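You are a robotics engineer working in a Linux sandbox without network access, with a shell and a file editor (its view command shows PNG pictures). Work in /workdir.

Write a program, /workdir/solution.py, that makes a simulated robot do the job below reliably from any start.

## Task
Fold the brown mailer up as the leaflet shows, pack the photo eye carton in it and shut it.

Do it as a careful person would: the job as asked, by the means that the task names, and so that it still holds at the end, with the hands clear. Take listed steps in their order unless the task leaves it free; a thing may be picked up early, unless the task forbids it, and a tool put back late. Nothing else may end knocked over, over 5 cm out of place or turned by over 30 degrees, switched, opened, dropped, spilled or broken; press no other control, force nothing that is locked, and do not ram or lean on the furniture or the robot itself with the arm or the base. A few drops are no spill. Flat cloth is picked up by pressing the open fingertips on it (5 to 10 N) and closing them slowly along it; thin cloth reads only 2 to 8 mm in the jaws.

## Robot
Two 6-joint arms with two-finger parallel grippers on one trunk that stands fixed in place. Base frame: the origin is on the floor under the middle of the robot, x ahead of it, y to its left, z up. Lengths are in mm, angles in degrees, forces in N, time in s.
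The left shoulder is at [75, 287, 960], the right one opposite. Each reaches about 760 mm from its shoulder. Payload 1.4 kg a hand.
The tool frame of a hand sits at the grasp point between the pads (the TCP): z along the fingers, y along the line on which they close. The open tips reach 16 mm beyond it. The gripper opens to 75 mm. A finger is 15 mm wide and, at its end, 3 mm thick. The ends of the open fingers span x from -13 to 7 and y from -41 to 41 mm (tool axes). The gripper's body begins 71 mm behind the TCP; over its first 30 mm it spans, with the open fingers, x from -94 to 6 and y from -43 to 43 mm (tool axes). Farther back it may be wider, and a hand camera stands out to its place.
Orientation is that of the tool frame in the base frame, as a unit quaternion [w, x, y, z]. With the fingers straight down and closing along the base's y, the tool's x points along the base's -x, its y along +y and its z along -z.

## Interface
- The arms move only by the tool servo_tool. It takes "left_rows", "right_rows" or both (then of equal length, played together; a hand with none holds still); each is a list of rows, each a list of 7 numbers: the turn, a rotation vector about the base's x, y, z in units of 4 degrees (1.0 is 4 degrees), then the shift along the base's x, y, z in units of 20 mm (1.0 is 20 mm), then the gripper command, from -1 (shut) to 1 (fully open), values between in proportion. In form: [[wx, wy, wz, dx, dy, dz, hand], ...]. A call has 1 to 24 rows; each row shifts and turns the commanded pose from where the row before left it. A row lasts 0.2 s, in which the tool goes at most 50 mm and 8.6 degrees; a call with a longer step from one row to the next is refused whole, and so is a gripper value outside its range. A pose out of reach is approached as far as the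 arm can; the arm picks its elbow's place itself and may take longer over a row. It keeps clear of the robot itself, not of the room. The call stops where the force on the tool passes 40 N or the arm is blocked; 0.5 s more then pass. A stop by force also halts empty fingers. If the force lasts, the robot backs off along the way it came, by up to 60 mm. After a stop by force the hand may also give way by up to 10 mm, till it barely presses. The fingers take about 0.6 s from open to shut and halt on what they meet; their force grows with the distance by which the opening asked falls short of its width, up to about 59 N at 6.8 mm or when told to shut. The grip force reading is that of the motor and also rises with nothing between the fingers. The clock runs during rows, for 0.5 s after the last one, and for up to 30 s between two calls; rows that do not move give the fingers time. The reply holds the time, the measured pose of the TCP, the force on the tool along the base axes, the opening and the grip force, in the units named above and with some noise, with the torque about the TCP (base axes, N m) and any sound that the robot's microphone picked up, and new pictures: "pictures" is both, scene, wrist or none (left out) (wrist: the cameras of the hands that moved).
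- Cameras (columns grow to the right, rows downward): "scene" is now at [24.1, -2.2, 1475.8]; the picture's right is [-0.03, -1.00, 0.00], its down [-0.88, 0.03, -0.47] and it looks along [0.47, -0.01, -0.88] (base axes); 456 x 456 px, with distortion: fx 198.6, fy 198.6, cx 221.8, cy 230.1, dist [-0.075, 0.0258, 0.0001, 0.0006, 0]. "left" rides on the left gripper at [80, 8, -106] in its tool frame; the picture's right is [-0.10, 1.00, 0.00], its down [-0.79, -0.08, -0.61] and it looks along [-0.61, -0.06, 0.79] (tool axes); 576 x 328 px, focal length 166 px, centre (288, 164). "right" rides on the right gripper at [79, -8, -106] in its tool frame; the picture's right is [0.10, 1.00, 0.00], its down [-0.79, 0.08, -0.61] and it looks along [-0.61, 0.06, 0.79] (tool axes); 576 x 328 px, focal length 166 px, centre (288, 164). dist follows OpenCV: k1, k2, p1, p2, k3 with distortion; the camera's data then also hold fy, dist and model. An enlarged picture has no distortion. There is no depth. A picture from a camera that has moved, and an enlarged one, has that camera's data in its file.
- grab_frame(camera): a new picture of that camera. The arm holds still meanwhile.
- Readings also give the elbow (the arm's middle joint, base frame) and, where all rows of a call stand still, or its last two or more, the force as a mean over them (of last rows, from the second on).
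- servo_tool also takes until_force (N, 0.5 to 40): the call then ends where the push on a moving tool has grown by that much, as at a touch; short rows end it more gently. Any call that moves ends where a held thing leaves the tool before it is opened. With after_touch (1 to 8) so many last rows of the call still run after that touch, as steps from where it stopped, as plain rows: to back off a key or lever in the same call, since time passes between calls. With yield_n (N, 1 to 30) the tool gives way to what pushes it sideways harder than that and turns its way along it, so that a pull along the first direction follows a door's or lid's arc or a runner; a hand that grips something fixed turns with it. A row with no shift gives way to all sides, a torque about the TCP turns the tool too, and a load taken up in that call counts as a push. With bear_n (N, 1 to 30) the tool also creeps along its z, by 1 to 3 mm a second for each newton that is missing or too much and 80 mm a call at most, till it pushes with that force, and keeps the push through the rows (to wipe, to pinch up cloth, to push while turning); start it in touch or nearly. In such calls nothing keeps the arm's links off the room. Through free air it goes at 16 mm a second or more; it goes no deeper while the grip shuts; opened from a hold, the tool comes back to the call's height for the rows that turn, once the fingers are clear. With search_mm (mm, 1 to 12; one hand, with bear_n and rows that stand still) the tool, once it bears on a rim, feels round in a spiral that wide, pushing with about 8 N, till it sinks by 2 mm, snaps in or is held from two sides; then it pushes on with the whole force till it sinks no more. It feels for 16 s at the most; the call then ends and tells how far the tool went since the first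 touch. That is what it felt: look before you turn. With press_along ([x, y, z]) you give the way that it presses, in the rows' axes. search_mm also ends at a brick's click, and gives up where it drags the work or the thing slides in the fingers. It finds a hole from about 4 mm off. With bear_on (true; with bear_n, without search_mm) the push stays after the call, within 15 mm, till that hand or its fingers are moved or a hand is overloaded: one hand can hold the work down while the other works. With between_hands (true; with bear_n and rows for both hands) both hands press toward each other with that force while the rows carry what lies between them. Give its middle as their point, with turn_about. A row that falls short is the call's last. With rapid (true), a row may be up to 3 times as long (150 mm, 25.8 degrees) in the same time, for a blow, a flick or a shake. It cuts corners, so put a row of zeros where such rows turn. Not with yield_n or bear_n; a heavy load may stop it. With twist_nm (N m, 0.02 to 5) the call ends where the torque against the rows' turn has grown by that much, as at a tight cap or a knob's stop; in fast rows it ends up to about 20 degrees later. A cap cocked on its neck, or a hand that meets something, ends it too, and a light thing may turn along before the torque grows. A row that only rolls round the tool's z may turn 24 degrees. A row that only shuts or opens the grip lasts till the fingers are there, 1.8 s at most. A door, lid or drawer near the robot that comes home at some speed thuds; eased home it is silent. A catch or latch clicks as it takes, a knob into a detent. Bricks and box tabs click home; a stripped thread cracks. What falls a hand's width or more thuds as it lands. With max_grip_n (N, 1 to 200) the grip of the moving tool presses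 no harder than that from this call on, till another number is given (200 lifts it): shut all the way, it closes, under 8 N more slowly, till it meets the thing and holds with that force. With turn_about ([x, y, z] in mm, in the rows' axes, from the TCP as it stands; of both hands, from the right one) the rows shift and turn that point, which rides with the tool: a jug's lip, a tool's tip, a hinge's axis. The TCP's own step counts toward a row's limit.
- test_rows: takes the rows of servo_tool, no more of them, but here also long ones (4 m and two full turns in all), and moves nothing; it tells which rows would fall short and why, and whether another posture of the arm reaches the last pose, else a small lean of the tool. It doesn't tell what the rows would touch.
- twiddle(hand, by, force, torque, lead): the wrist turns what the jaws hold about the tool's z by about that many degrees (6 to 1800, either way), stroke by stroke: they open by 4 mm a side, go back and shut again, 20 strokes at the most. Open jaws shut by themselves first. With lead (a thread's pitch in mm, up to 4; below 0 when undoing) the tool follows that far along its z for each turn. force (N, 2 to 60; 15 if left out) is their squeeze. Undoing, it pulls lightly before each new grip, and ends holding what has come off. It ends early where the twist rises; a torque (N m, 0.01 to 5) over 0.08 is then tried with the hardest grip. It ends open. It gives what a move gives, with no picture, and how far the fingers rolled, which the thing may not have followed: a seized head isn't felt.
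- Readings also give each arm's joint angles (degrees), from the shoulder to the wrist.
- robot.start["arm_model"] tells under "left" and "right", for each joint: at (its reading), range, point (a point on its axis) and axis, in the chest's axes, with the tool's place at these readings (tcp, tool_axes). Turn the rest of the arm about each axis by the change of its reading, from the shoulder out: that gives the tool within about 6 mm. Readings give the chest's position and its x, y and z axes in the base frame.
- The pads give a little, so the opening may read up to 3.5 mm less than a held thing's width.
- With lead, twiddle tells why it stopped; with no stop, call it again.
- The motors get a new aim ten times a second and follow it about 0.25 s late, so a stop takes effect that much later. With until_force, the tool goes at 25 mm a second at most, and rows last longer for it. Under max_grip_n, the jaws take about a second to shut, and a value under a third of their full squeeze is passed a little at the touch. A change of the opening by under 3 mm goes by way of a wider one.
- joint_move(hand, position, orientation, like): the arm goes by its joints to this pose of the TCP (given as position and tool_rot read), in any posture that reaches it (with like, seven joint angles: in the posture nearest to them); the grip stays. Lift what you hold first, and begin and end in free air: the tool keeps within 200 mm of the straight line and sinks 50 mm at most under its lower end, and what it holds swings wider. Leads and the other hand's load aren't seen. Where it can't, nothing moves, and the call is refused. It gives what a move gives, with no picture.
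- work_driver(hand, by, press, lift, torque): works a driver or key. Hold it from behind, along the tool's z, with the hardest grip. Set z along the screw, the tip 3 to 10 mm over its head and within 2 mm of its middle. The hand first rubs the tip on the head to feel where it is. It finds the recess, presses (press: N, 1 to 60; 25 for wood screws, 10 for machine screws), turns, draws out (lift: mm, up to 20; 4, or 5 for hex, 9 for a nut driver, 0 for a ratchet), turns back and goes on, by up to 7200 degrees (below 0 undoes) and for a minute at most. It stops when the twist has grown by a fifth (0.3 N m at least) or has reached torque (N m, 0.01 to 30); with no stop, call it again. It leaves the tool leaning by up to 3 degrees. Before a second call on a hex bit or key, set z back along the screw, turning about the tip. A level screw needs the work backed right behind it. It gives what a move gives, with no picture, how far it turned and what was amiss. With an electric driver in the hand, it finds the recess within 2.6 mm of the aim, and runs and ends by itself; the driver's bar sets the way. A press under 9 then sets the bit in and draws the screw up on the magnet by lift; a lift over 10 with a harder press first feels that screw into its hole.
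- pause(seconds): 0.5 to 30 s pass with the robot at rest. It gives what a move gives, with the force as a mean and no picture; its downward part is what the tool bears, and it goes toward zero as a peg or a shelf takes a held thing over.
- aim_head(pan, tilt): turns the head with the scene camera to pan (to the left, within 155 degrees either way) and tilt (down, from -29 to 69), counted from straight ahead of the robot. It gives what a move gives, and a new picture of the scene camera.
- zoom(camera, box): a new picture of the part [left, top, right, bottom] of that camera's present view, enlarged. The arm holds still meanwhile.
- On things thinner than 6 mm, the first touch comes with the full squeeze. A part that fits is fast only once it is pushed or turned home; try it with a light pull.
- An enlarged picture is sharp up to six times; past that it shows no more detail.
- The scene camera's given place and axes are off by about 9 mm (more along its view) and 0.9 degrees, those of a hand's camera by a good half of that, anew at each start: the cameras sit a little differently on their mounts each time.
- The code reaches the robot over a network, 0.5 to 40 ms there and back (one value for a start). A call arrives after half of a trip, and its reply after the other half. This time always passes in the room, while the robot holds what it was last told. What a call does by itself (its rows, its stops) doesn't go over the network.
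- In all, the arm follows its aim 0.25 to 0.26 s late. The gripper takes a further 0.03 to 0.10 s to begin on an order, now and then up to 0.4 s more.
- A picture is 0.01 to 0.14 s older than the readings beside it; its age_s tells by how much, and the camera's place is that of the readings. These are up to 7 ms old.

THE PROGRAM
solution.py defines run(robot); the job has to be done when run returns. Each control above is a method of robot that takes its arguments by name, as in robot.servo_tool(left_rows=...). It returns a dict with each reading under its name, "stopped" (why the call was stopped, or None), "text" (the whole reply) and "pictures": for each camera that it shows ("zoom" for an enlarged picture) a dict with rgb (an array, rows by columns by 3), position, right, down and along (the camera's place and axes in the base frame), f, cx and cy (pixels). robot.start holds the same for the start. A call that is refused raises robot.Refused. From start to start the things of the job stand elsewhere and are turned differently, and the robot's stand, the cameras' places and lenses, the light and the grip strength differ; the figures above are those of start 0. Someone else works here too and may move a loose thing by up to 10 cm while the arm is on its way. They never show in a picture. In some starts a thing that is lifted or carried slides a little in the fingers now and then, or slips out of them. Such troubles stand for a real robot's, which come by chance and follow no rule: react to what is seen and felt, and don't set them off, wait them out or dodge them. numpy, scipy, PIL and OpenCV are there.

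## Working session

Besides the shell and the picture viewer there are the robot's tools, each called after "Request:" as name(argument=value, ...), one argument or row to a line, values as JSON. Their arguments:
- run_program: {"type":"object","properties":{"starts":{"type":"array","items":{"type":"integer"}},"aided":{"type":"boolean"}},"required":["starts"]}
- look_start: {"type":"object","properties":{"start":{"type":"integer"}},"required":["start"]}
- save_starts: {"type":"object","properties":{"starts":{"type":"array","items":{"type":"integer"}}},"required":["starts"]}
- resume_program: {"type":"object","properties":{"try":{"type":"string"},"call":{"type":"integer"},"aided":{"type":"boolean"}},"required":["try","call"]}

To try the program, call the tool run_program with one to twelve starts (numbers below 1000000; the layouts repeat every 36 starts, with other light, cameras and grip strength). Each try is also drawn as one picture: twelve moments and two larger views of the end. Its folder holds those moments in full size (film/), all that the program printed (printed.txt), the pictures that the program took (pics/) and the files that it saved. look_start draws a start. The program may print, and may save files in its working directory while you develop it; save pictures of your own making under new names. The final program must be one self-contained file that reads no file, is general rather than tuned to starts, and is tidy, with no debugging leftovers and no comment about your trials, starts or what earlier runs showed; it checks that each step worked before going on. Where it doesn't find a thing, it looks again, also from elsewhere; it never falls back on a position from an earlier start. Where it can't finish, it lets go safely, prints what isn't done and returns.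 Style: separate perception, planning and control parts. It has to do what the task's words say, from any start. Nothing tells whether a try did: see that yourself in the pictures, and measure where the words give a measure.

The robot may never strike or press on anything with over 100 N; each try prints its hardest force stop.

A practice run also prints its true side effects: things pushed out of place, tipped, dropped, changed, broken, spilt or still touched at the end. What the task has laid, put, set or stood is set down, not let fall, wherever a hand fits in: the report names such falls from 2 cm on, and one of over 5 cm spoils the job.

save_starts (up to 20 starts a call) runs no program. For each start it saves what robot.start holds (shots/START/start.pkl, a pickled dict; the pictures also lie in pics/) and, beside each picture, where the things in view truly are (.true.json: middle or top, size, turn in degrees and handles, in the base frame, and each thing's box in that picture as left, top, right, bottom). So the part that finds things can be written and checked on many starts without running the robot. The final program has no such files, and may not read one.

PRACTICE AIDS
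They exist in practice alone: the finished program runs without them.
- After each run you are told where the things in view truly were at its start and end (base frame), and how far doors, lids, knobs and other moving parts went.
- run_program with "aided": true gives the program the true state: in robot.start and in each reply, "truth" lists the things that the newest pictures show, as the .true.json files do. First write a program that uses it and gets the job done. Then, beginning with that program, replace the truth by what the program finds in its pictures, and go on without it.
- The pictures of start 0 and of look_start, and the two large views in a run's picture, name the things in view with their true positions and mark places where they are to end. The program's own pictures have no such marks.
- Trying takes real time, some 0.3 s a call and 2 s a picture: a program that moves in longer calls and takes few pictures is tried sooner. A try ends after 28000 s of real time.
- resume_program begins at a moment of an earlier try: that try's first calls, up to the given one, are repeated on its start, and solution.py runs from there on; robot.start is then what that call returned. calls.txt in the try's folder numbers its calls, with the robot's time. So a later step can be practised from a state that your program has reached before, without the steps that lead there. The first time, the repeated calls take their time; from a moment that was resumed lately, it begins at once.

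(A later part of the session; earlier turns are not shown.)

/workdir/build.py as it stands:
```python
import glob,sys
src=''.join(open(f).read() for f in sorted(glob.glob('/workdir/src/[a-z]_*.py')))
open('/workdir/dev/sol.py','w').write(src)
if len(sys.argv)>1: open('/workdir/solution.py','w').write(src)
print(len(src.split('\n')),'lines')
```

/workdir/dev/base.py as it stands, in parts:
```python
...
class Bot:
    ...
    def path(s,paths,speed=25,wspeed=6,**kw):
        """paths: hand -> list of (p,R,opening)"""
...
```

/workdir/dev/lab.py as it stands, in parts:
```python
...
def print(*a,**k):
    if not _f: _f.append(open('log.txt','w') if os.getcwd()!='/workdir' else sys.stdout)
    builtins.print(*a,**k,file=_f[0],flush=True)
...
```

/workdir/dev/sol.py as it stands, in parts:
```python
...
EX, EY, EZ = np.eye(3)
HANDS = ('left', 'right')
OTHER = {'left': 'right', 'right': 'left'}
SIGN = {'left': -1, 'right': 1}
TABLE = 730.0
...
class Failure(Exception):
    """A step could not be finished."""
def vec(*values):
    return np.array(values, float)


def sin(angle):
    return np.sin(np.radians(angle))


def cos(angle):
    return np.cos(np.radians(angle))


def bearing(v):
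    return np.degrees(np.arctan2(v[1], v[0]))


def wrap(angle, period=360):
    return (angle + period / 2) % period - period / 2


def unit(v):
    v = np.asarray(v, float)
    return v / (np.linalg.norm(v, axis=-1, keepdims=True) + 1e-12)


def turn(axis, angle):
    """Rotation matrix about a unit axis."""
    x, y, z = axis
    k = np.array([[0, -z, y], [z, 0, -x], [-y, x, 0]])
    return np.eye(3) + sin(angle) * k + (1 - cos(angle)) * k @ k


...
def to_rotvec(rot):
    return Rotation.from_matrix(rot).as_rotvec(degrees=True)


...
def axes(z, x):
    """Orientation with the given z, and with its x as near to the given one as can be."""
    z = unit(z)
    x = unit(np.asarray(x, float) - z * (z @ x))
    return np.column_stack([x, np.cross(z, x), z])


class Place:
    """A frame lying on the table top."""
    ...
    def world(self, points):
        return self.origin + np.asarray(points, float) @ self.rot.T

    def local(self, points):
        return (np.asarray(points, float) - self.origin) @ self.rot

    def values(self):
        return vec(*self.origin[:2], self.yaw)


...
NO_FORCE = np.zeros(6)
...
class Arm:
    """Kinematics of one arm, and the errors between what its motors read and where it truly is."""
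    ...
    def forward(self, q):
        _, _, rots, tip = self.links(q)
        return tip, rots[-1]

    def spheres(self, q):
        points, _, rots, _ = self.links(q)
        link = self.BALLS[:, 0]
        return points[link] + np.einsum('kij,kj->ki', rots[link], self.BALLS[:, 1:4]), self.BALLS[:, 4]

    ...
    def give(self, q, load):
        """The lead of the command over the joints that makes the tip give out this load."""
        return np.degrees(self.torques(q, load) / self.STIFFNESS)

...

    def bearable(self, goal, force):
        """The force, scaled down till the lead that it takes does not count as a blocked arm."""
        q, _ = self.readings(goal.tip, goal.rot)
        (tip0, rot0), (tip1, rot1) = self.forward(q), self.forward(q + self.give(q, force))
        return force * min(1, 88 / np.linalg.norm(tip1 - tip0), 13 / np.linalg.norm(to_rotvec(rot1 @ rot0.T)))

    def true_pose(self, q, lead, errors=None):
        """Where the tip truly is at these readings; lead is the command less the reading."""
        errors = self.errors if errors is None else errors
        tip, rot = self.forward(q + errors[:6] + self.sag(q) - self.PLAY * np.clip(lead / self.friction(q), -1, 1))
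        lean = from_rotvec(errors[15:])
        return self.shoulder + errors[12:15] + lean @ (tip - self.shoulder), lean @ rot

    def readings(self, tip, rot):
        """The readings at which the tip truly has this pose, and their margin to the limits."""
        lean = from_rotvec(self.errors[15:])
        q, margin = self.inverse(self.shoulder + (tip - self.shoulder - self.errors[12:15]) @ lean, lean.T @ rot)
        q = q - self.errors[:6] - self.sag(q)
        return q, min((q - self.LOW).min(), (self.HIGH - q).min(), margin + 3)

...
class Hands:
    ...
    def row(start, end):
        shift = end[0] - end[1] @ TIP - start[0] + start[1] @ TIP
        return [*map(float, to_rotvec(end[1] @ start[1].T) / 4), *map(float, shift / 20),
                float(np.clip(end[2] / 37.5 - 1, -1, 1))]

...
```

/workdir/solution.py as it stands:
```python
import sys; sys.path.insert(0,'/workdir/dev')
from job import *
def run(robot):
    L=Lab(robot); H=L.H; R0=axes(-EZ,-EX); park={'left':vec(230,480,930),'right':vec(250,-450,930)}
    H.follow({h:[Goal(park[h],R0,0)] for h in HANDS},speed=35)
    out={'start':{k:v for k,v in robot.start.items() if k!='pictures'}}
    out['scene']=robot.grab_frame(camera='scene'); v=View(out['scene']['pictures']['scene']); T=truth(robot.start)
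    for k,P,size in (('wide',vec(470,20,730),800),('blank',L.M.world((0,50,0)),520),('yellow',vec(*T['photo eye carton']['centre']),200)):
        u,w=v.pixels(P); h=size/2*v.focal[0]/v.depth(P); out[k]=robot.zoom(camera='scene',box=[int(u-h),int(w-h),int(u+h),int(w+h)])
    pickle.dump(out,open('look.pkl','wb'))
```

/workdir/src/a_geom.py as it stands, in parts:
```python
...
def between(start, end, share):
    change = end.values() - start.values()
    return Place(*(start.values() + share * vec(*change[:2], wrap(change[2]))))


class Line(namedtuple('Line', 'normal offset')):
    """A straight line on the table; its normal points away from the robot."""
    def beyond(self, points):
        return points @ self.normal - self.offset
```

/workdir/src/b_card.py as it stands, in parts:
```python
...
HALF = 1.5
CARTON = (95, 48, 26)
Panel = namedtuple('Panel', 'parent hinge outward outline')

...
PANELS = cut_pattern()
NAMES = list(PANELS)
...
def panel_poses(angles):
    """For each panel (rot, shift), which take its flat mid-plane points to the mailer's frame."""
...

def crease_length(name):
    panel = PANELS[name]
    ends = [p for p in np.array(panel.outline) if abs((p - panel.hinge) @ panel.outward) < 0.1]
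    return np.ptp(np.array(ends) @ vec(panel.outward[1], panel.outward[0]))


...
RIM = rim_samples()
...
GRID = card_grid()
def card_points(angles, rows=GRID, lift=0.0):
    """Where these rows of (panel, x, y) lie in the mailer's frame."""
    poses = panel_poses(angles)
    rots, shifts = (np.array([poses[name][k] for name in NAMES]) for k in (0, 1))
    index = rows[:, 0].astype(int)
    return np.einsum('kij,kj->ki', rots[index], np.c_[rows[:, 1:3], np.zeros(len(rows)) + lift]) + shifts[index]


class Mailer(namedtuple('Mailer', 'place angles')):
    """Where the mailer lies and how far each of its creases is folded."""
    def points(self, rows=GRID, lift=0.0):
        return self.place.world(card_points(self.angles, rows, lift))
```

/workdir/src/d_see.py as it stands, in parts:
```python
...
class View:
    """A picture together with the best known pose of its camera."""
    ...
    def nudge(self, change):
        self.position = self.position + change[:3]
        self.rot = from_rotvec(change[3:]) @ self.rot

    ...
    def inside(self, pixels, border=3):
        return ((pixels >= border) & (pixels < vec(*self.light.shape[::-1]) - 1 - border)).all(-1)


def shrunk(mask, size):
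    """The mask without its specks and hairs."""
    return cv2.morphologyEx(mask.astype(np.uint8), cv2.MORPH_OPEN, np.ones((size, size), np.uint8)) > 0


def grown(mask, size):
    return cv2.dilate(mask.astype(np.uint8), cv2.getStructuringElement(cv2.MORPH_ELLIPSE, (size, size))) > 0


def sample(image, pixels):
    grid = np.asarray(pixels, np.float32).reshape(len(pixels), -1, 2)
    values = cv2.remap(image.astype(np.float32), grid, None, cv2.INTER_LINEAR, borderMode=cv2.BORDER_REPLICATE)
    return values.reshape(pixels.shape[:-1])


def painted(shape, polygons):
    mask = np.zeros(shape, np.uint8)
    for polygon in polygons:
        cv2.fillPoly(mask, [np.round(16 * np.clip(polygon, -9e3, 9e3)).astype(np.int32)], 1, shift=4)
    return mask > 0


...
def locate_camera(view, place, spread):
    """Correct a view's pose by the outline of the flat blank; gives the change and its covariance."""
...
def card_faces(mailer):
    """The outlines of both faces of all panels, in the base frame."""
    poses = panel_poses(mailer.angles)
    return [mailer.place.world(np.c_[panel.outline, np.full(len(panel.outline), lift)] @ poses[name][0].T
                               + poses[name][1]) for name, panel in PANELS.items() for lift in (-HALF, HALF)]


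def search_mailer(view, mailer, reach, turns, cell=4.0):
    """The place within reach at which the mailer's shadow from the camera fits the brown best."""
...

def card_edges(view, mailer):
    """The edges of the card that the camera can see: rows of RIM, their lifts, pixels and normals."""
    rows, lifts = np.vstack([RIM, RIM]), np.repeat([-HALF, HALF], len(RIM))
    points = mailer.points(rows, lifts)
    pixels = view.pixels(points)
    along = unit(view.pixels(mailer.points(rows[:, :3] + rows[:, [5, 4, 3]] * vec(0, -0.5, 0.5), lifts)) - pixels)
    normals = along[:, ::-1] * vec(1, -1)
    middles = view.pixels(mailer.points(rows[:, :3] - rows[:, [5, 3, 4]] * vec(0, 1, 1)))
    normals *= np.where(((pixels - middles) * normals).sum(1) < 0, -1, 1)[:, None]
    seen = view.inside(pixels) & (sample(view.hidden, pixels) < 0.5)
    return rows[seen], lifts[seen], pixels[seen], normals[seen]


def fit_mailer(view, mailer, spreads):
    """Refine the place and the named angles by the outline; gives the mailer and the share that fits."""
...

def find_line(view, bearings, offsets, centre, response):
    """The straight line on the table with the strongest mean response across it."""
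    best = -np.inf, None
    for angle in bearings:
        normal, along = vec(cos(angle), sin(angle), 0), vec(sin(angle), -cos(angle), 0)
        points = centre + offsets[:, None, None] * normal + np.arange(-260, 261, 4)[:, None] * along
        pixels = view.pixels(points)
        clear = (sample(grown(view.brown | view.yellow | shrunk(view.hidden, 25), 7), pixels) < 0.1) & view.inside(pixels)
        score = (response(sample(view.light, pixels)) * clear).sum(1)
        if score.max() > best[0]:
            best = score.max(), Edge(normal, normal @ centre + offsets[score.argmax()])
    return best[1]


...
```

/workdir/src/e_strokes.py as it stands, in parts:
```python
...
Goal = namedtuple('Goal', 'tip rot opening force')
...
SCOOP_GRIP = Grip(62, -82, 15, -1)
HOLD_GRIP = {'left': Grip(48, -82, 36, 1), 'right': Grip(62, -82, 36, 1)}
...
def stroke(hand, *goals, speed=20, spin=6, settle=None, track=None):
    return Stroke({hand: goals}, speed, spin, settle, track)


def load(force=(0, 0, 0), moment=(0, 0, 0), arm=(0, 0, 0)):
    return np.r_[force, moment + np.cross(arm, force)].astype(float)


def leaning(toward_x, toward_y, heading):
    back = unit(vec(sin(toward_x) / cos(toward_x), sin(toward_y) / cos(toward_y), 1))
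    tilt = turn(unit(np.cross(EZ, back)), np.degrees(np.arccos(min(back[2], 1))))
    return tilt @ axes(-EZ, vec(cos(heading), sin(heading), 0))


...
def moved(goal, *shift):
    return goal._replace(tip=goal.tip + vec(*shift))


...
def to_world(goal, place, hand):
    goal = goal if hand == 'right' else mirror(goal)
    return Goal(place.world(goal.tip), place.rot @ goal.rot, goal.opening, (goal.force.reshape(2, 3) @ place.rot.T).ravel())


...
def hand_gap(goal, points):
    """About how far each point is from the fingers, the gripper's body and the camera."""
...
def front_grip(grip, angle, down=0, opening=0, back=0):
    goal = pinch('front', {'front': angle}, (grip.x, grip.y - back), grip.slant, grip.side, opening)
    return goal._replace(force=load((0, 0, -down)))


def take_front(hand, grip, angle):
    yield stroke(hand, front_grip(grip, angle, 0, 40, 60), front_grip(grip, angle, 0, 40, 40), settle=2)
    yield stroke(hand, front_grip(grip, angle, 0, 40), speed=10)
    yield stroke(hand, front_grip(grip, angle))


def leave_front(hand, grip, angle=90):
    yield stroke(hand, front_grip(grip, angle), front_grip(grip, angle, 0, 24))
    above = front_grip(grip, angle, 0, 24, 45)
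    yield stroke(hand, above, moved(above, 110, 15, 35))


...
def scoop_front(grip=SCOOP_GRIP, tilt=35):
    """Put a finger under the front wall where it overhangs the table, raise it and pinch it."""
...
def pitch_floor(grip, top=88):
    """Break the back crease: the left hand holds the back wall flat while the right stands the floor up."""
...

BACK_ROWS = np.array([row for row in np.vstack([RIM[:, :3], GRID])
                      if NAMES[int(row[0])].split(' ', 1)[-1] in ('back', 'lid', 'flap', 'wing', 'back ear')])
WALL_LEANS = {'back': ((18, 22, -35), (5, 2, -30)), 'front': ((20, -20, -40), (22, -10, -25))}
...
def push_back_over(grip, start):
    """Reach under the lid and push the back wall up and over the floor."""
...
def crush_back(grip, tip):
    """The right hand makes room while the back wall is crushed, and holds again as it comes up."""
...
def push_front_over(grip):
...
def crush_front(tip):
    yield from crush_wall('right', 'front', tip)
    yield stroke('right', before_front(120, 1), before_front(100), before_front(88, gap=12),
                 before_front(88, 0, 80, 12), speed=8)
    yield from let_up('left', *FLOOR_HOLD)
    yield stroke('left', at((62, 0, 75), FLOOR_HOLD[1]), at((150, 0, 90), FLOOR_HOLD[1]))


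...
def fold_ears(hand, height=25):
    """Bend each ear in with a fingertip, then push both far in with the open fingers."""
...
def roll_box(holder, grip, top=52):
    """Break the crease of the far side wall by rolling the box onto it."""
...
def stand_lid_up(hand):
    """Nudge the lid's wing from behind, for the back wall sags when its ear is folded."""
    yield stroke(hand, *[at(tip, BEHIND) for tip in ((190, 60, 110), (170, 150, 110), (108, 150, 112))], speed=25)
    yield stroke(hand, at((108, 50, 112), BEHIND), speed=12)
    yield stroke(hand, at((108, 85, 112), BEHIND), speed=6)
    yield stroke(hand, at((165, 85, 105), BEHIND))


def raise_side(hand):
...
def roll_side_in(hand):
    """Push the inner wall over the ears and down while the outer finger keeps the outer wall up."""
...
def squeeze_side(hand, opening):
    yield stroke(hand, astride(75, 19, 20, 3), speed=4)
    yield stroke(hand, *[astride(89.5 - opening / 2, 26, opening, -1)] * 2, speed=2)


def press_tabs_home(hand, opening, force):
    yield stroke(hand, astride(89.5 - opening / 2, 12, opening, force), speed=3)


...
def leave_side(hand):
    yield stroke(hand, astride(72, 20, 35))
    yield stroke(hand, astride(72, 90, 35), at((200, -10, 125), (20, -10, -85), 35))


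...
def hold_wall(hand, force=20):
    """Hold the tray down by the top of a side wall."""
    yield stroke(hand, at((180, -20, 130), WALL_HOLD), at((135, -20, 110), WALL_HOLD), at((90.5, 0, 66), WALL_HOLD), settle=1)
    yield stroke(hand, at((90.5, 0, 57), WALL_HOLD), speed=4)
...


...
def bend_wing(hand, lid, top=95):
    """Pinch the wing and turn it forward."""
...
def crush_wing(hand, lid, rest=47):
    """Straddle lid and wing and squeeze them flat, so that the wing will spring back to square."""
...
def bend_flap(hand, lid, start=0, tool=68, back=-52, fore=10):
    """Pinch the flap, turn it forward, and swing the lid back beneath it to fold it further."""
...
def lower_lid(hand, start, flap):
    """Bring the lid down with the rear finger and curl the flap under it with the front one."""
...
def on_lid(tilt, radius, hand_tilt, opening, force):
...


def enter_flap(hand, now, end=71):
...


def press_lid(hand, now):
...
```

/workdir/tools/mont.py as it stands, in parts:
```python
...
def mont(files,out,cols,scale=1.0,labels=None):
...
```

```bash
cd /workdir; cat > src/f_places.py <<'E'


# ----------------------------------------------------------------------- planning: the places

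STAND = 150.0    # no part of a low arm may come nearer to the robot's stand
AMPLE = 2.0      # margins count in units of what is needed; more than this is no better
OVERHANG = 25
PARK = {'left': Goal(vec(230, 480, 930), axes(-EZ, -EX), 0, NO_FORCE),
        'right': Goal(vec(250, -450, 930), axes(-EZ, -EX), 0, NO_FORCE)}
WALLS_UP = {'back': 88, 'front': 90}
Stage = namedtuple('Stage', 'angles rests strokes')


def shut_side(hand):
    return {f'{hand} {name}': 90 for name in ('front ear', 'back ear', 'outer', 'top', 'inner')}


def stages():
    """For each part of the work: the mailer's shape, the points that must lie on the table, the strokes."""
    def side(hand):
        holder, grip = OTHER[hand], HOLD_GRIP[OTHER[hand]]
        strokes = chain([stroke(holder, front_grip(grip, 90, 8))], fold_ears(hand), roll_box(holder, grip),
                        stand_lid_up(hand) if hand == 'left' else (), raise_side(hand), roll_side_in(hand),
                        squeeze_side(hand, 8), press_tabs_home(hand, 8, 16), leave_side(hand))
        if hand == 'left':
            strokes = chain(strokes, leave_front(holder, grip), take_front(hand, HOLD_GRIP[hand], 90))
        return Stage({**WALLS_UP, **(shut_side('left') if hand == 'right' else {})},
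                     floor + [(SIGN[hand] * 165, y, 0) for y in (-50, 50)], strokes)

    floor = [(x, y, 0) for x in (-102, 102) for y in (-65, 65)]
    grip, lid, across = SCOOP_GRIP, {'back': 87, 'lid': 0}, on_lid(60, 74, 20, 50, 0)
    walls = chain(pitch_floor(grip), push_back_over(grip, 30), crush_back(grip, vec(68, 27, 38)), push_front_over(grip),
                  crush_front(vec(58, -27, 37)), take_front('right', HOLD_GRIP['right'], 86))
    shutting = chain(leave_front('left', HOLD_GRIP['left']), hold_wall('right'), bend_wing('left', lid),
                     crush_wing('left', lid), hold_wall('left'), bend_wing('right', lid), crush_wing('right', lid),
                     bend_flap('right', lid), lower_lid('right', 0, 53), enter_flap('right', across),
                     press_lid('right', on_lid(71, 74, 31, 50, 0)))
    return {'scoop': Stage({}, [], scoop_front()), 'walls': Stage({}, floor, walls), 'left': side('left'),
            'right': side('right'),
            'lid': Stage({**WALLS_UP, **shut_side('left'), **shut_side('right')},
                         [(1.2 * x, 1.4 * y, 0) for x, y, _ in floor], shutting)}


def moments(strokes):
    """Each goal of the strokes as (hand, goal, the other hand's goal at that time)."""
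    now = {}
    for item in strokes:
        now.update({hand: goals[-1] for hand, goals in item.paths.items()})
        for hand, goals in item.paths.items():
            yield from ((hand, goal, now.get(OTHER[hand]) if goal is goals[-1] else None) for goal in goals)


def best_option(options, checks, margin):
    """Of rows (most margin, cost, option), the one whose least margin less its cost is the greatest."""
    best, choice, checks = -np.inf, None, list(checks)
    for most, cost, option in sorted(options, key=lambda row: row[1] - row[0]):
        if most - cost <= best:
            break
        for index, check in enumerate(checks):
            most = min(most, margin(option, check))
            if most - cost <= best + 0.03:
                checks.insert(0, checks.pop(index))
                break
        else:
            best, choice = most - cost, (option, most)
    if choice is None:
        raise Failure('there is no room on the table')
    return choice


class Planner:
    """Chooses where and how to work, so that the arms reach and nothing else is touched."""

    def __init__(self, arms, edge, leaflet, others):
        self.arms, self.edge, self.leaflet, self.others = arms, edge, leaflet, others
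        self.stages = {name: stage._replace(strokes=list(stage.strokes)) for name, stage in stages().items()}

    def room(self, points, cartons=()):
        """How far these points are from the leaflet, the other things and these cartons."""
        gaps = [sin(36) * (points[..., 2] - TABLE) - cos(36) * self.leaflet.beyond(points)]
        return np.min(gaps + [carton.gap(points) for carton in (*self.others, *cartons)], 0)

    def balls(self, hand, goal):
        """The balls of an arm at a goal, and its margin to its joints' limits and to the stand."""
        arm = self.arms[hand]
        q, limit = arm.readings(goal.tip, goal.rot)
        centres, radii = arm.spheres(q + arm.errors[:6])
        lead = q + arm.give(q, arm.bearable(q, goal.force)) if goal.force.any() else q
        aimed = arm.spheres(lead)[0] if goal.force.any() else centres - arm.errors[12:15]
        stand = (np.maximum(aimed[:, 0] - STAND, aimed[:, 2] - 910) - radii).min()
        limit = min(limit, (lead - Arm.LOW).min(), (Arm.HIGH - lead).min())
        return centres + arm.errors[12:15], radii, min(limit / 12, stand / 20)

    def margin(self, hand, goal, other=None, cartons=()):
        centres, radii, margin = self.balls(hand, goal)
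        margin = min(margin, (self.room(centres, cartons) - radii).min() / 15 + 0.5)
        if other is not None:
            others, sizes, _ = self.balls(OTHER[hand], other)
            gap = (np.linalg.norm(centres[:, None] - others, axis=2) - radii[:, None] - sizes).min()
            margin = min(margin, (gap + 30) / 15)
        return margin

    def place_for(self, name, near, cartons):
        """The best place of the mailer for a stage, and its margin."""
        stage, normal, options = self.stages[name], self.edge.normal, []
        outline = card_points(stage.angles, RIM[RIM[:, 5] < 0][::3])
        for yaw in bearing(normal) - 90 + np.arange(-56, 17, 6):
            rot = turn(EZ, yaw)
            if stage.rests:
                depths = -(stage.rests @ rot.T @ normal).min() + np.arange(0, 170, 18)
            else:
                depths = [-OVERHANG - rot @ vec(SCOOP_GRIP.x, -109.3, 0) @ normal]
            for depth, x in product(depths, np.arange(290, 480, 12)):
                place = Place(x, (self.edge.offset + depth - x * normal[0]) / normal[1], yaw)
                room = self.room(place.world(outline), cartons).min()
                cost = np.linalg.norm((place.values() - near.values()) * vec(1, 1, 2)) / 600
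                options.append((min(room / 14, AMPLE), cost, place))

        def margin(place, check):
            hand, goal, other = check
            return self.margin(hand, to_world(goal, place, hand), other and to_world(other, place, OTHER[hand]), cartons)

        return best_option(options, moments(stage.strokes), margin)

    def places(self, start, cartons):
        """A place for each stage, and the least margin of all."""
        places, least = {}, AMPLE
        for name in self.stages:
            start, margin = self.place_for(name, start, cartons)
            places[name], least = start, min(least, margin)
        return places, least

    def route(self, outline, start, end, cartons=()):
        """Places by which a thing with this outline slides from start to end without meeting the others."""
        def way(via):
            corners = [start, Place(*via, start.yaw), Place(*via, end.yaw), end] if via else [start, end]
            return [start] + [between(a, b, s) for a, b in zip(corners, corners[1:]) for s in np.arange(1, 7) / 6]

        def merit(via):
            places = way(via)
            room = [self.room(place.world(outline), cartons).min() for place in places]
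            steps = np.diff([place.origin for place in places], axis=0)
            return min(*room, 15) + 0.1 * np.minimum(room, 15).mean() - 0.02 * np.linalg.norm(steps, axis=1).sum() - bool(via)

        vias = [between(start, end, 0.5).origin + vec(x, y, 0) for x, y in product(range(-90, 91, 30), repeat=2)]
        return way(max([None] + [tuple(via[:2]) for via in vias if self.edge.beyond(via) > 70], key=merit))

    def slide(self, route, spots, opening, force, cartons=()):
        """Strokes that press on a thing with the open fingers and slide it along a route."""
        def goal(option, index):
            hand, spot, tilt, heading, roll = option
            middle = route[len(route) // 2]
            outward = turn(EZ, heading) @ unit((middle.world(spot) - self.arms[hand].shoulder) * LEVEL)
            rot = axes(outward * sin(tilt) - EZ * cos(tilt), -roll * outward)
            way = unit(route[min(index + 1, len(route) - 1)].world(spot) - route[max(index - 1, 0)].world(spot))
            return Goal(route[index].world(spot) + 7 * sin(tilt) * EZ, route[index].rot @ middle.rot.T @ rot, opening,
                        load(force * (0.4 * way - EZ)))

        def margin(option, check):
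            return self.margin(option[0], moved(goal(option, check[0]), 0, 0, check[1]), cartons=cartons)

        options = [(AMPLE, option[2] / 60 + abs(option[3]) / 200, option)
                   for option in product(HANDS, spots, (8, 18, 28, 38), (0, -25, 25), (1,))]
        checks = [(index, 0) for index in range(0, len(route), 3)] + [(0, 80), (len(route) - 1, 80)]
        option, _ = best_option(options, checks, margin)
        hand, goals = option[0], [goal(option, index) for index in range(len(route))]
        first, last = (goal._replace(force=NO_FORCE) for goal in (goals[0], goals[-1]))
        approach = [stroke(hand, moved(first, 0, 0, 90), moved(first, 0, 0, 25), speed=35)]
        return hand, approach, [stroke(hand, first, first._replace(force=load(-force * EZ)), speed=8),
                                stroke(hand, *goals, goals[-1], speed=8, spin=3),
                                stroke(hand, last, moved(last, 0, 0, 80), speed=15)]

    def lookouts(self, hand, place):
        """Varied poses from which a hand's camera sees the flat blank."""
        shoulder, middle = self.arms[hand].shoulder, place.world((0, 20, 0))
        middle[0] = max(middle[0], 370)
        outward = unit((middle - shoulder) * LEVEL)
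        aside, reach = np.cross(EZ, outward), (middle - shoulder) @ outward
        for out, side, roll, farther, across, height in (
                (30, 0, 0, 0, 0, 120), (12, 25, 70, -40, -50, 70), (45, 0, 85, 30, 60, 70),
                (12, -25, -70, -40, 50, 70), (45, 0, -85, 30, -60, 70), (10, 0, 0, -30, 0, 50)):
            rot = axes(outward * sin(out) / cos(out) + aside * sin(side) / cos(side) - EZ, -outward) @ turn(EZ, roll)
            radius = np.clip(reach + farther, 330, 460 if out < 20 else 560)
            goal = Goal(middle + outward * (radius - reach) + aside * across + EZ * height, rot, 0, NO_FORCE)
            goals = [moved(goal, shift, 0, 0) for shift in (0, 30, 60)]
            yield from [goal for goal in goals if self.margin(hand, goal) > 0.5][:1]

    def spare_spot(self, carton, outlines):
        """The nearest place for the carton that the mailer will never need."""
        def merit(place):
            trial = carton._replace(place=place)
            corners = trial.corners()
            room = min(trial.gap(outlines).min() - 25, self.room(corners).min() - 25, self.edge.beyond(corners).min() - 25)
            reach = np.linalg.norm((place.origin - self.arms['right'].shoulder) * LEVEL)
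            return 5 * min(room, 0) - np.linalg.norm(place.origin - carton.place.origin) - max(reach - 520, 0)

        outward = bearing(carton.place.origin - self.arms['right'].shoulder)
        yaws = carton.place.yaw + np.clip(wrap(outward - carton.place.yaw, 180), -50, 50) * vec(1, 0.5, 0)
        return max((Place(*(carton.place.origin[:2] + shift), yaw)
                    for shift in product(range(-160, 161, 20), repeat=2) for yaw in yaws), key=merit)

    def transfer(self, carton, mailer):
        """The goals at which the carton is gripped and set down in the tray, and their margin."""
        def goals(option):
            flip, tilt, roll, shift, end = option
            rot = turn(EZ, flip) @ leaning(tilt, roll, 0)
            hold = vec(shift, 0, max(carton.size[2] - 20, 6))
            grip = Goal(carton.place.world(hold), carton.place.rot @ rot, opening, NO_FORCE)
            packed = Place(*mailer.place.world((0, -6, 0))[:2], mailer.place.yaw + end + flip)
            return grip, Goal(packed.world(hold + 3.5 * EZ), packed.rot @ rot, carton.size[1] + 14, NO_FORCE)

        def margin(option, check):
            which, height = check
            goal = moved(goals(option)[which], 0, 0, height)
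            gap = hand_gap(goal, card if which else around).min()
            return min(self.margin('right', goal), gap / 5 + (0 if which else 1))

        opening, card = min(carton.size[1] + 24, 75), mailer.points()
        around = np.vstack([other.shell() for other in self.others] + [card])
        options = [(1.5, abs(roll) / 25 + abs(tilt) / 300 + abs(shift) / 60, (flip, tilt, roll, shift, end))
                   for flip, tilt, roll, shift, end in product((0, 180), range(-42, 43, 6), (0, -6, 6, -12, 12),
                                                               (0, -18, 18), (0, 180))]
        option, least = best_option(options, product((0, 1), (0, 70)), margin)
        return *goals(option), least
E
python3 - <<'E'
p='/workdir/src/c_arm.py'; s=open(p).read()
a=s.index('    def bearable'); b=s.index('    def true_pose')
s=s[:a]+'''    def bearable(self, q, load):
        """The load, scaled down till the lead that it takes does not count as a blocked arm."""
        if np.linalg.norm(load[:3]) < 12:
            return load
        (tip0, rot0), (tip1, rot1) = self.forward(q), self.forward(q + self.give(q, load))
        return load * min(1, 88 / np.linalg.norm(tip1 - tip0), 13 / np.linalg.norm(to_rotvec(rot1 @ rot0.T)))

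'''+s[b:]
open(p,'w').write(s)
p='/workdir/src/b_card.py'; s=open(p).read()
s=s.replace("CARTON = (95, 48, 26)\n","")
s+='''

class Carton(namedtuple('Carton', 'place size floor', defaults=(0.0,))):
    """A block that stands at this height over the table."""
    SIZES = (95, 48, 26), (95, 26, 48)

    def shell(self, counts=(9, 6, 3)):
        shares = product(*(np.linspace(-0.5, 0.5, count) for count in counts))
        return self.place.world((np.array(list(shares)) + 0.5 * EZ) * self.size + self.floor * EZ)

    def corners(self):
        return self.shell((2, 2, 2))

    def gap(self, points):
        outside = np.abs(self.place.local(points) - EZ * (self.floor + self.size[2] / 2)) - vec(*self.size) / 2
        return np.linalg.norm(np.maximum(outside, 0), axis=-1) + np.minimum(outside.max(-1), 0)
'''
open(p,'w').write(s)
p='/workdir/src/d_see.py'; s=open(p).read()
a=s.index('def find_line')
s=s[:a]+'''def unshaded(view, mailer, points):
    """Which of these points no panel hides from the camera."""
    eye, points, seen = mailer.place.local(view.position), mailer.place.local(points), np.ones(len(points), bool)
    for index, (rot, shift) in enumerate(panel_poses(mailer.angles).values()):
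        start, ends = (eye - shift) @ rot, (points - shift) @ rot
        share = start[2] / (start[2] - ends[:, 2] + 1e-9)
        cells = np.clip(start[:2] + share[:, None] * (ends - start)[:, :2] + 280, 0, 559).astype(int)
        seen &= (share < 0) | (share > 0.998) | (PANEL_CHART[cells[:, 1], cells[:, 0]] != index)
    return seen


PANEL_CHART = sum((index + 1) * ndimage.binary_erosion(painted((560, 560), [np.array(panel.outline) + 280]))
                  for index, panel in enumerate(PANELS.values())) - 1


def scan_crease(view, mailer, name, angles):
    """The angle of one crease at which the outline and the shading of the card fit best."""
    evidence = view.brown * 1.0 - ~(view.brown | view.hidden | grown(view.yellow, 15))
    shade = np.log(cv2.GaussianBlur(view.light, (0, 0), 1.2) + 0.05)
    moving = [index for index, other in enumerate(NAMES) if hangs_on(other, name)]

    def merit(angle):
        trial = mailer.bent({name: angle})
        rows, lifts, pixels, normals = card_edges(view, trial, RIM[np.isin(RIM[:, 0], moving)])
        area = evidence[painted(evidence.shape, [view.pixels(face) for face in card_faces(trial)])].sum()
        if len(rows) == 0:
            return area
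        seen = unshaded(view, trial, trial.points(rows, lifts))
        step = np.abs(sample(shade, pixels + 2 * normals) - sample(shade, pixels - 2 * normals))
        return area + 12 * (np.minimum(step / 0.15, 1) - 0.45)[seen].sum()

    return mailer.bent({name: max(angles, key=merit)})


def table_chart(view, middle, normal, across, along):
    """Points of the table in rows across a normal, and their pixels."""
    points = middle + across[:, None, None] * normal + along[:, None] * np.cross(normal, EZ)
    return points, view.pixels(points)


def find_edge(view, place):
    """The table's near edge, where its bright top ends above its dark side."""
    covered = grown(view.brown | view.yellow | shrunk(view.hidden, 25), 7)
    middle, across, best = place.origin + vec(70, -70, 0), np.arange(-340.0, -40), (0, None)
    for angle in np.arange(15, 76, 0.5):
        normal = vec(cos(angle), sin(angle), 0)
        _, pixels = table_chart(view, middle, normal, across, np.arange(-260, 261, 4))
        light, clear = sample(view.light, pixels), (sample(covered, pixels) < 0.1) & view.inside(pixels)
        score = (np.minimum(light[4:] - light[:-4], 0.2) * (clear[4:] & clear[:-4])).sum(1)
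        if score.max() > best[0]:
            best = score.max(), Line(normal, normal @ middle + across[2 + score.argmax()])
    return best[1] if best[0] > 2 else None


def find_leaflet(view, mailer, edge):
    """The foot of the leaflet, a little before the nearest row of its brown drawings."""
    middle = mailer.place.origin - edge.normal * edge.beyond(mailer.place.origin)
    points, pixels = table_chart(view, middle, edge.normal, np.arange(300, 620, 4), np.arange(-450, 450, 4))
    blank = grown(painted(view.light.shape, [view.pixels(face) for face in card_faces(mailer)]), 11)
    drawn = points[(sample(shrunk(view.brown & ~blank, 3), pixels) > 0.5) & view.inside(pixels)]
    if len(drawn) < 60:
        return Line(edge.normal, edge.offset + 420)

    def spread(normal):
        depths = drawn @ normal
        return np.minimum(depths - np.percentile(depths, 1), 60).mean()

    normal = min((turn(EZ, angle) @ edge.normal for angle in range(-24, 25, 2)), key=spread)
    return Line(normal, np.percentile(drawn @ normal, 1) - 38)


def find_carton(view, mask, floor=0.0):
    """The carton whose colour is marked, and by how many mm its outline misses that of the colour."""
    scale = (view.position[2] - TABLE) / view.focal[0]
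    labels, count = ndimage.label(grown(mask, 2 * int(9 / scale) + 1))
    areas = ndimage.sum(mask, labels, range(count + 1))
    if areas.max() * scale**2 < 250:
        return None, np.inf
    spots = np.argwhere(mask & (labels == areas.argmax()))[:, ::-1].astype(float)
    ground = view.ground(spots, TABLE + floor + 17)[:, :2].astype(np.float32)
    (x, y), (length, width), yaw = cv2.minAreaRect(ground)
    ways = np.array([cos(np.arange(0, 360, 10)), sin(np.arange(0, 360, 10))])
    extents, fits = (spots @ ways).max(0) + 0.8, []
    for size in Carton.SIZES:
        def misfit(values):
            corners = view.pixels(Carton(Place(*values), size, floor).corners())
            return ((corners @ ways).max(0) - extents) * scale

        fit = least_squares(misfit, (x, y, yaw + 90 * (width > length)), loss='soft_l1')
        fits.append((Carton(Place(*fit.x), size, floor), np.sqrt(np.mean(misfit(fit.x) ** 2))))
    return min(fits, key=lambda fit: fit[1])
'''
s=s.replace('''def card_edges(view, mailer):''','''def card_edges(view, mailer, rim=RIM):''').replace("rows, lifts = np.vstack([RIM, RIM]), np.repeat([-HALF, HALF], len(RIM))","rows, lifts = np.vstack([rim, rim]), np.repeat([-HALF, HALF], len(rim))")
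open(p,'w').write(s)
p='/workdir/src/b_card.py'; s=open(p).read()
s=s.replace('''        return self.place.world(card_points(self.angles, rows, lift))
''','''        return self.place.world(card_points(self.angles, rows, lift))

    def bent(self, angles):
        return Mailer(self.place, {**self.angles, **angles})

    def angle(self, name):
        return self.angles.get(name, 0.0)
''').replace('''def crease_length(name):''','''def hangs_on(name, other):
    """Whether a panel moves with the crease of the other."""
    return name is not None and (name == other or hangs_on(PANELS[name].parent, other))


def crease_length(name):''')
open(p,'w').write(s)
p='/workdir/src/e_strokes.py'; s=open(p).read()
s=s.replace('''BACK_ROWS = np.array([row for row in np.vstack([RIM[:, :3], GRID])
                      if NAMES[int(row[0])].split(' ', 1)[-1] in ('back', 'lid', 'flap', 'wing', 'back ear')])''','''BACK_ROWS = np.array([row for row in np.vstack([RIM[:, :3], GRID]) if hangs_on(NAMES[int(row[0])], 'back')])''')
open(p,'w').write(s)
E
python3 build.py
cat > /tmp/t4.py <<'E'
import pickle,sys,cv2,numpy as np,time
sys.path.insert(0,'tools'); sys.path.insert(0,'dev'); from mont import mont
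from sol import *
np.set_printoptions(precision=0,suppress=True,linewidth=200)
N=vec(1,1,0)/2**.5; T=vec(1,-1,0)/2**.5; c=3.; ims=[]; out={}
for i in range(18):
    d=pickle.load(open(f'data/look{i}.pkl','rb')); t0=time.time()
    v=View(d['wide']['pictures']['zoom']); y=View(d['yellow']['pictures']['zoom']); b=View(d['blank']['pictures']['zoom'])
    m=search_mailer(v,Mailer(Place(400,60,0),{}),300,np.arange(-180,180,5)); m,sh=fit_mailer(b,m,{})
    ch,C=locate_camera(b,m.place,vec(12,12,12,.9,.9,.9)); v.nudge(ch); y.nudge(ch)
    e=find_edge(v,m.place); Y,q=find_carton(y,y.yellow); G,qg=find_carton(v,v.green); lf=find_leaflet(v,m,e)
    out[i]=(m,e,lf,Y,G); print(i,Y.size,f'{q:.1f}',G.size,f'{qg:.1f}',end=' | ')
    s=np.arange(-120,690,c); ee=np.arange(620,320,-c); P=s[None,:,None]*T+(ee[:,None,None]+e.offset)*N+730*EZ
    im=cv2.remap(v.rgb[...,::-1].copy(),v.pixels(P).astype(np.float32),None,cv2.INTER_LINEAR); im[np.abs(lf.beyond(P))<2]=(0,0,255); ims.append(im)
pickle.dump(out,open('data/survey.pkl','wb')); mont(ims,'v/a.png',5,1)
E
python3 /tmp/t4.py
```

```text
1602 lines
0 (95, 48, 26) 0.6 (95, 48, 26) 0.7 | 1 (95, 48, 26) 0.7 (95, 48, 26) 1.6 | 2 (95, 48, 26) 0.5 (95, 48, 26) 1.4 | 3 (95, 48, 26) 0.6 (95, 48, 26) 1.7 | 4 (95, 48, 26) 0.7 (95, 48, 26) 1.7 | 5 (95, 48, 26) 0.7 (95, 48, 26) 2.5 | 6 (95, 48, 26) 0.7 (95, 48, 26) 1.5 | 7 (95, 48, 26) 0.6 (95, 48, 26) 2.5 | 8 (95, 48, 26) 0.7 (95, 48, 26) 1.3 | 9 (95, 48, 26) 0.6 (95, 48, 26) 0.5 | 10 (95, 48, 26) 0.6 (95, 48, 26) 1.5 | 11 (95, 48, 26) 0.7 (95, 48, 26) 1.7 | 12 (95, 48, 26) 0.6 (95, 48, 26) 2.1 | 13 (95, 48, 26) 1.1 (95, 48, 26) 2.4 | 14 (95, 48, 26) 0.7 (95, 48, 26) 1.7 | 15 (95, 48, 26) 0.6 (95, 48, 26) 1.5 | 16 (95, 48, 26) 0.8 (95, 48, 26) 0.6 | 17 (95, 48, 26) 0.6 (95, 48, 26) 1.8 | 
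```

View /workdir/v/a.png

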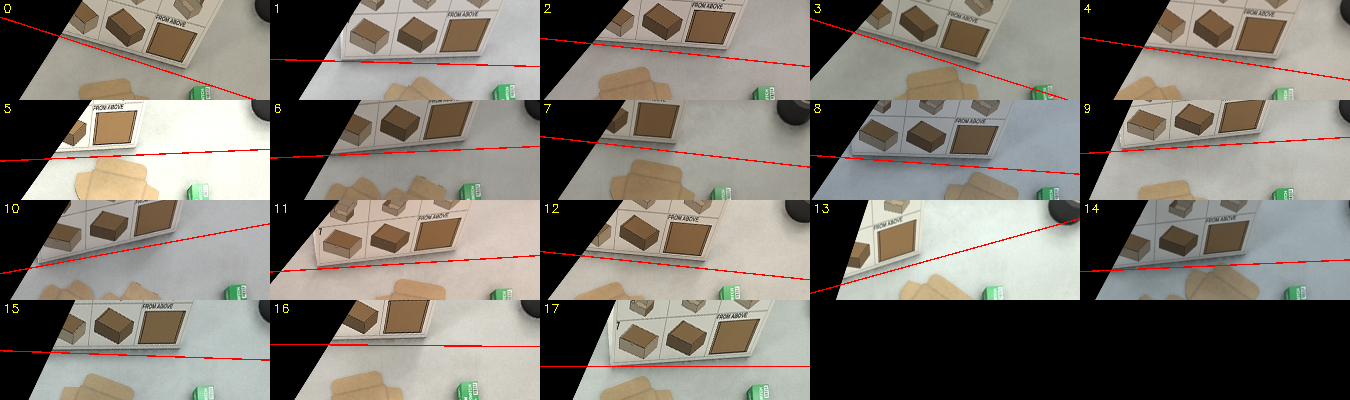

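```bash
cd /workdir; cat > /tmp/t5.py <<'E'
import pickle,sys,cv2,numpy as np,time
sys.path.insert(0,'dev')
from sol import *
np.set_printoptions(precision=0,suppress=True,linewidth=200)
S=pickle.load(open('data/survey.pkl','rb'))
arms={h:Arm(h,(60,-300*SIGN[h],960)) for h in HANDS}
for a in arms.values(): a.errors=a.errors*0
for i in map(int,sys.argv[1:]):
    m,e,lf,Y,G=S[i]; P=Planner(arms,e,lf,[G])
    for cart in ([Y],[]):
        t0=time.time(); near=m.place; t=''
        for name in P.stages:
            near,mg=P.place_for(name,near,cart); t+=f' {name[:2]}({near.origin[0]:.0f},{near.origin[1]:.0f},{near.yaw:.0f}){mg:.1f}'
        print(i,f'd{e.offset:.0f}','Y' if cart else '-',t,f'{time.time()-t0:.0f}s',flush=True)
E
python3 /tmp/t5.py 11 9 0 14 16 > /tmp/o1.txt 2>&1 & python3 /tmp/t5.py 3 12 7 13 6 > /tmp/o2.txt 2>&1; wait; cat /tmp/o1.txt /tmp/o2.txt
```

```text
11 d91 Y  sc(326,-79,-48)0.6 wa(362,-37,-60)1.0 le(350,-64,-84)1.2 ri(386,126,-102)1.9 li(338,98,-84)1.4 8s
11 d91 -  sc(362,-116,-48)2.0 wa(386,-75,-66)1.0 le(362,-76,-84)1.2 ri(386,126,-102)1.9 li(338,98,-84)1.4 10s
9 d112 Y  sc(350,-65,-54)0.9 wa(374,33,-60)1.1 le(374,-22,-72)1.0 ri(362,146,-96)2.0 li(374,20,-90)1.5 8s
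9 d112 -  sc(350,-73,-48)1.7 wa(386,8,-54)1.1 le(386,-51,-78)1.1 ri(362,146,-96)2.0 li(374,20,-90)1.5 13s
0 d146 Y  sc(338,-9,-47)1.2 wa(362,45,-59)1.1 le(362,-9,-71)1.0 ri(386,130,-101)2.0 li(374,46,-89)1.4 9s
0 d146 -  sc(362,-33,-47)2.0 wa(362,20,-59)1.1 le(362,-9,-71)1.0 ri(386,130,-101)2.0 li(374,46,-89)1.4 9s
14 d153 Y  sc(338,4,-46)1.1 wa(362,33,-58)1.1 le(374,-8,-70)0.9 ri(374,129,-100)2.0 li(338,89,-82)1.4 7s
14 d153 -  sc(374,-24,-52)2.0 wa(374,-30,-58)1.0 le(386,-20,-70)0.9 ri(374,129,-100)2.0 li(338,89,-82)1.4 9s
16 d198 Y  sc(350,68,-52)1.1 wa(362,101,-58)1.2 le(458,-4,-64)0.2 ri(386,134,-100)1.9 li(362,137,-88)0.3 7s
16 d198 -  sc(362,49,-46)2.0 wa(374,52,-52)1.1 le(410,17,-64)0.7 ri(386,134,-100)1.9 li(362,137,-88)0.3 8s
3 d101 Y  sc(362,-93,-46)2.0 wa(362,-40,-58)1.0 le(362,-35,-76)1.1 ri(374,132,-100)2.0 li(350,60,-88)1.4 9s
3 d101 -  sc(362,-93,-46)2.0 wa(362,-40,-58)1.0 le(362,-35,-76)1.1 ri(374,132,-100)2.0 li(350,60,-88)1.4 9s
12 d150 Y  sc(338,-3,-47)0.8 wa(362,51,-59)1.1 le(374,-16,-71)1.0 ri(374,122,-101)1.9 li(338,82,-83)1.4 7s
12 d150 -  sc(350,-15,-47)1.8 wa(374,26,-53)1.1 le(374,-16,-71)1.0 ri(374,122,-101)1.9 li(338,82,-83)1.4 10s
7 d196 Y  sc(338,59,-48)1.1 wa(362,88,-60)1.2 le(398,12,-66)0.7 ri(374,151,-96)2.0 li(338,146,-84)0.5 8s
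7 d196 -  sc(374,2,-36)2.0 wa(374,88,-54)1.2 le(398,12,-66)0.7 ri(374,151,-96)2.0 li(338,146,-84)0.5 9s
13 d238 Y  sc(350,106,-48)1.7 wa(362,122,-60)1.2 le(386,71,-60)-0.1 ri(410,148,-96)1.8 li(362,185,-90)-0.7 7s
13 d238 -  sc(374,90,-54)2.0 wa(374,96,-54)1.2 le(422,35,-60)0.5 ri(374,173,-90)2.0 li(362,185,-90)-0.7 6s
6 d259 Y  sc(410,48,-28)2.0 wa(410,70,-52)1.2 le(410,70,-52)-0.2 ri(398,183,-88)0.7 li(386,197,-94)-1.6 9s
6 d259 -  sc(422,36,-28)2.0 wa(422,58,-52)1.1 le(410,70,-52)-0.2 ri(398,183,-88)0.7 li(386,197,-94)-1.6 8s
```

```bash
cd /workdir; python3 - <<'E'
p='/workdir/src/f_places.py'; s=open(p).read()
s=s.replace("floor + [(SIGN[hand] * 165, y, 0) for y in (-50, 50)], strokes)","[(SIGN[holder] * (grip.x + 12), -66, 0)] + [(SIGN[hand] * x, -50, 0) for x in (110, 160)], strokes)")
s=s.replace("[(1.2 * x, 1.4 * y, 0) for x, y, _ in floor], shutting)","[(x, -56, 0) for x in (-93, 93)], shutting)")
open(p,'w').write(s)
E
python3 build.py; cat > dev/why.py <<'E'
import pickle,sys
sys.path.insert(0,'/workdir/dev')
from sol import *
np.set_printoptions(precision=0,suppress=True,linewidth=200)
def why(P,name,place,n=5):
    rows=[]
    for hand,goal,other in moments(P.stages[name].strokes):
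        g=to_world(goal,place,hand); m=P.margin(hand,g,other and to_world(other,place,OTHER[hand]))
        c,r,m0=P.balls(hand,g); a=P.arms[hand]; q,lim=a.readings(g.tip,g.rot); ld=q+a.give(q,a.bearable(q,g.force)); j=np.minimum(np.minimum(q,ld)-Arm.LOW,Arm.HIGH-np.maximum(q,ld))
        kind='gap/obst' if m<m0-1e-6 else f'j{j.argmin()+1}' if abs(j.min()/12-m)<1e-6 else 'far' if abs(lim/12-m)<1e-6 else 'stand'
        rows.append((m,f'{hand[0]}{goal.tip}o{goal.opening:.0f} {kind} {m:.1f}'))
    print('    ',' | '.join(t for m,t in sorted(rows)[:n]))
if __name__=='__main__':
    S=pickle.load(open('/workdir/data/survey.pkl','rb'))
    arms={h:Arm(h,(60,-300*SIGN[h],960)) for h in HANDS}
    for a in arms.values(): a.errors=a.errors*0
    for i in map(int,sys.argv[2:]):
        m,e,lf,Y,G=S[i]; P=Planner(arms,e,lf,[G])
        for name in sys.argv[1].split(','):
            p,mg=P.place_for(name,Place(380,80,-75),[]); print(i,f'd{e.offset:.0f}',name,p.values(),f'e{e.beyond(p.origin):.0f} {mg:.1f}'); why(P,name,p)
E
python3 dev/why.py left,lid,walls 9 16 13 6
```

```text
1602 lines
9 d112 left [362. -47. -78.] e113 1.2
     r[-18. -56. 139.]o0 j4 1.2 | r[172. -42. 107.]o24 j6 1.2 | l[200. -10. 125.]o35 stand 1.4 | l[90. -6. 12.]o8 stand 1.5 | l[85. -6. 19.]o20 stand 2.5
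9 d112 lid [374.  32. -90.] e177 1.5
     r[ 58.  69. 249.]o50 j4 1.5 | l[173.  66. 186.]o50 j4 1.6 | r[ 12.  15. 172.]o0 stand 2.0 | r[ 40.  68. 226.]o50 j4 2.1 | r[ 12.  39. 174.]o0 stand 2.2
9 d112 walls [362.  45. -60.] e178 1.1
     r[ 58. -13.  17.]o0 gap/obst 1.1 | r[ 62. -96.  46.]o30 j3 1.5 | r[ 62. -96.  46.]o30 j3 1.5 | l[150.   5. 125.]o0 stand 1.6 | r[ 58. -21.  31.]o0 gap/obst 1.7
16 d198 left [398.  16. -64.] e87 0.8
     r[172. -42. 107.]o24 j6 0.8 | r[-18. -56. 139.]o0 j4 0.8 | l[200. -10. 125.]o35 stand 1.2 | l[228.   8.  80.]o0 stand 1.8 | l[218.   8.  15.]o0 stand 2.0
16 d198 lid [374.  63. -88.] e105 1.3
     r[ 58.  69. 249.]o50 j4 1.3 | l[173.  66. 186.]o50 j4 1.3 | r[ 40.  68. 226.]o50 j4 1.8 | r[ 12.  15. 172.]o0 stand 2.1 | r[ 12.  39. 174.]o0 stand 2.2
16 d198 walls [374.  76. -64.] e114 1.1
     r[ 58. -13.  17.]o0 gap/obst 1.1 | l[68. 56. 54.]o0 j4 1.2 | r[ 62. -96.  46.]o30 stand 1.4 | r[ 62. -96.  46.]o30 stand 1.4 | l[68. 71. 66.]o0 j4 1.5
13 d238 left [410.  39. -60.] e82 0.5
     r[-18. -56. 139.]o0 j4 0.5 | r[172. -42. 107.]o24 j6 0.6 | l[200. -10. 125.]o35 stand 1.2 | l[228.   8.  80.]o0 stand 1.5 | l[218.   8.  15.]o0 stand 1.8
13 d238 lid [386.  96. -90.] e105 0.5
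     l[173.  66. 186.]o50 j4 0.5 | r[ 58.  69. 249.]o50 far 0.8 | r[ 40.  68. 226.]o50 far 1.0 | r[ 12.  66. 190.]o0 far 1.3 | r[ 12.  66. 190.]o50 far 1.3
13 d238 walls [362.  96. -60.] e88 1.2
     r[ 58. -13.  17.]o0 gap/obst 1.2 | r[ 62. -96.  46.]o30 stand 1.6 | r[ 62. -96.  46.]o30 stand 1.6 | l[150.   5. 125.]o0 stand 1.6 | r[ 62. -63.  26.]o0 j6 1.7
6 d259 left [434.  51. -58.] e82 -0.0
     r[-18. -56. 139.]o0 j4 -0.0 | r[172. -42. 107.]o24 j4 0.3 | r[ 11. -56. 119.]o0 j4 1.4 | r[ 11. -56. 119.]o0 j4 1.4 | l[200. -10. 125.]o35 stand 1.9
6 d259 lid [362. 154. -88.] e105 0.0
     l[173.  66. 186.]o50 j4 0.0 | r[ 58.  69. 249.]o50 far 0.1 | r[ 40.  68. 226.]o50 far 0.3 | r[ 12.  66. 190.]o0 far 0.4 | r[ 12.  66. 190.]o50 far 0.4
6 d259 walls [398.  94. -58.] e88 1.2
     r[ 58. -13.  17.]o0 gap/obst 1.2 | l[68. 56. 54.]o0 j4 1.2 | l[68. 71. 66.]o0 j4 1.5 | r[ 58. -21.  31.]o0 gap/obst 1.8 | l[68. 46. 49.]o0 j4 1.8
```

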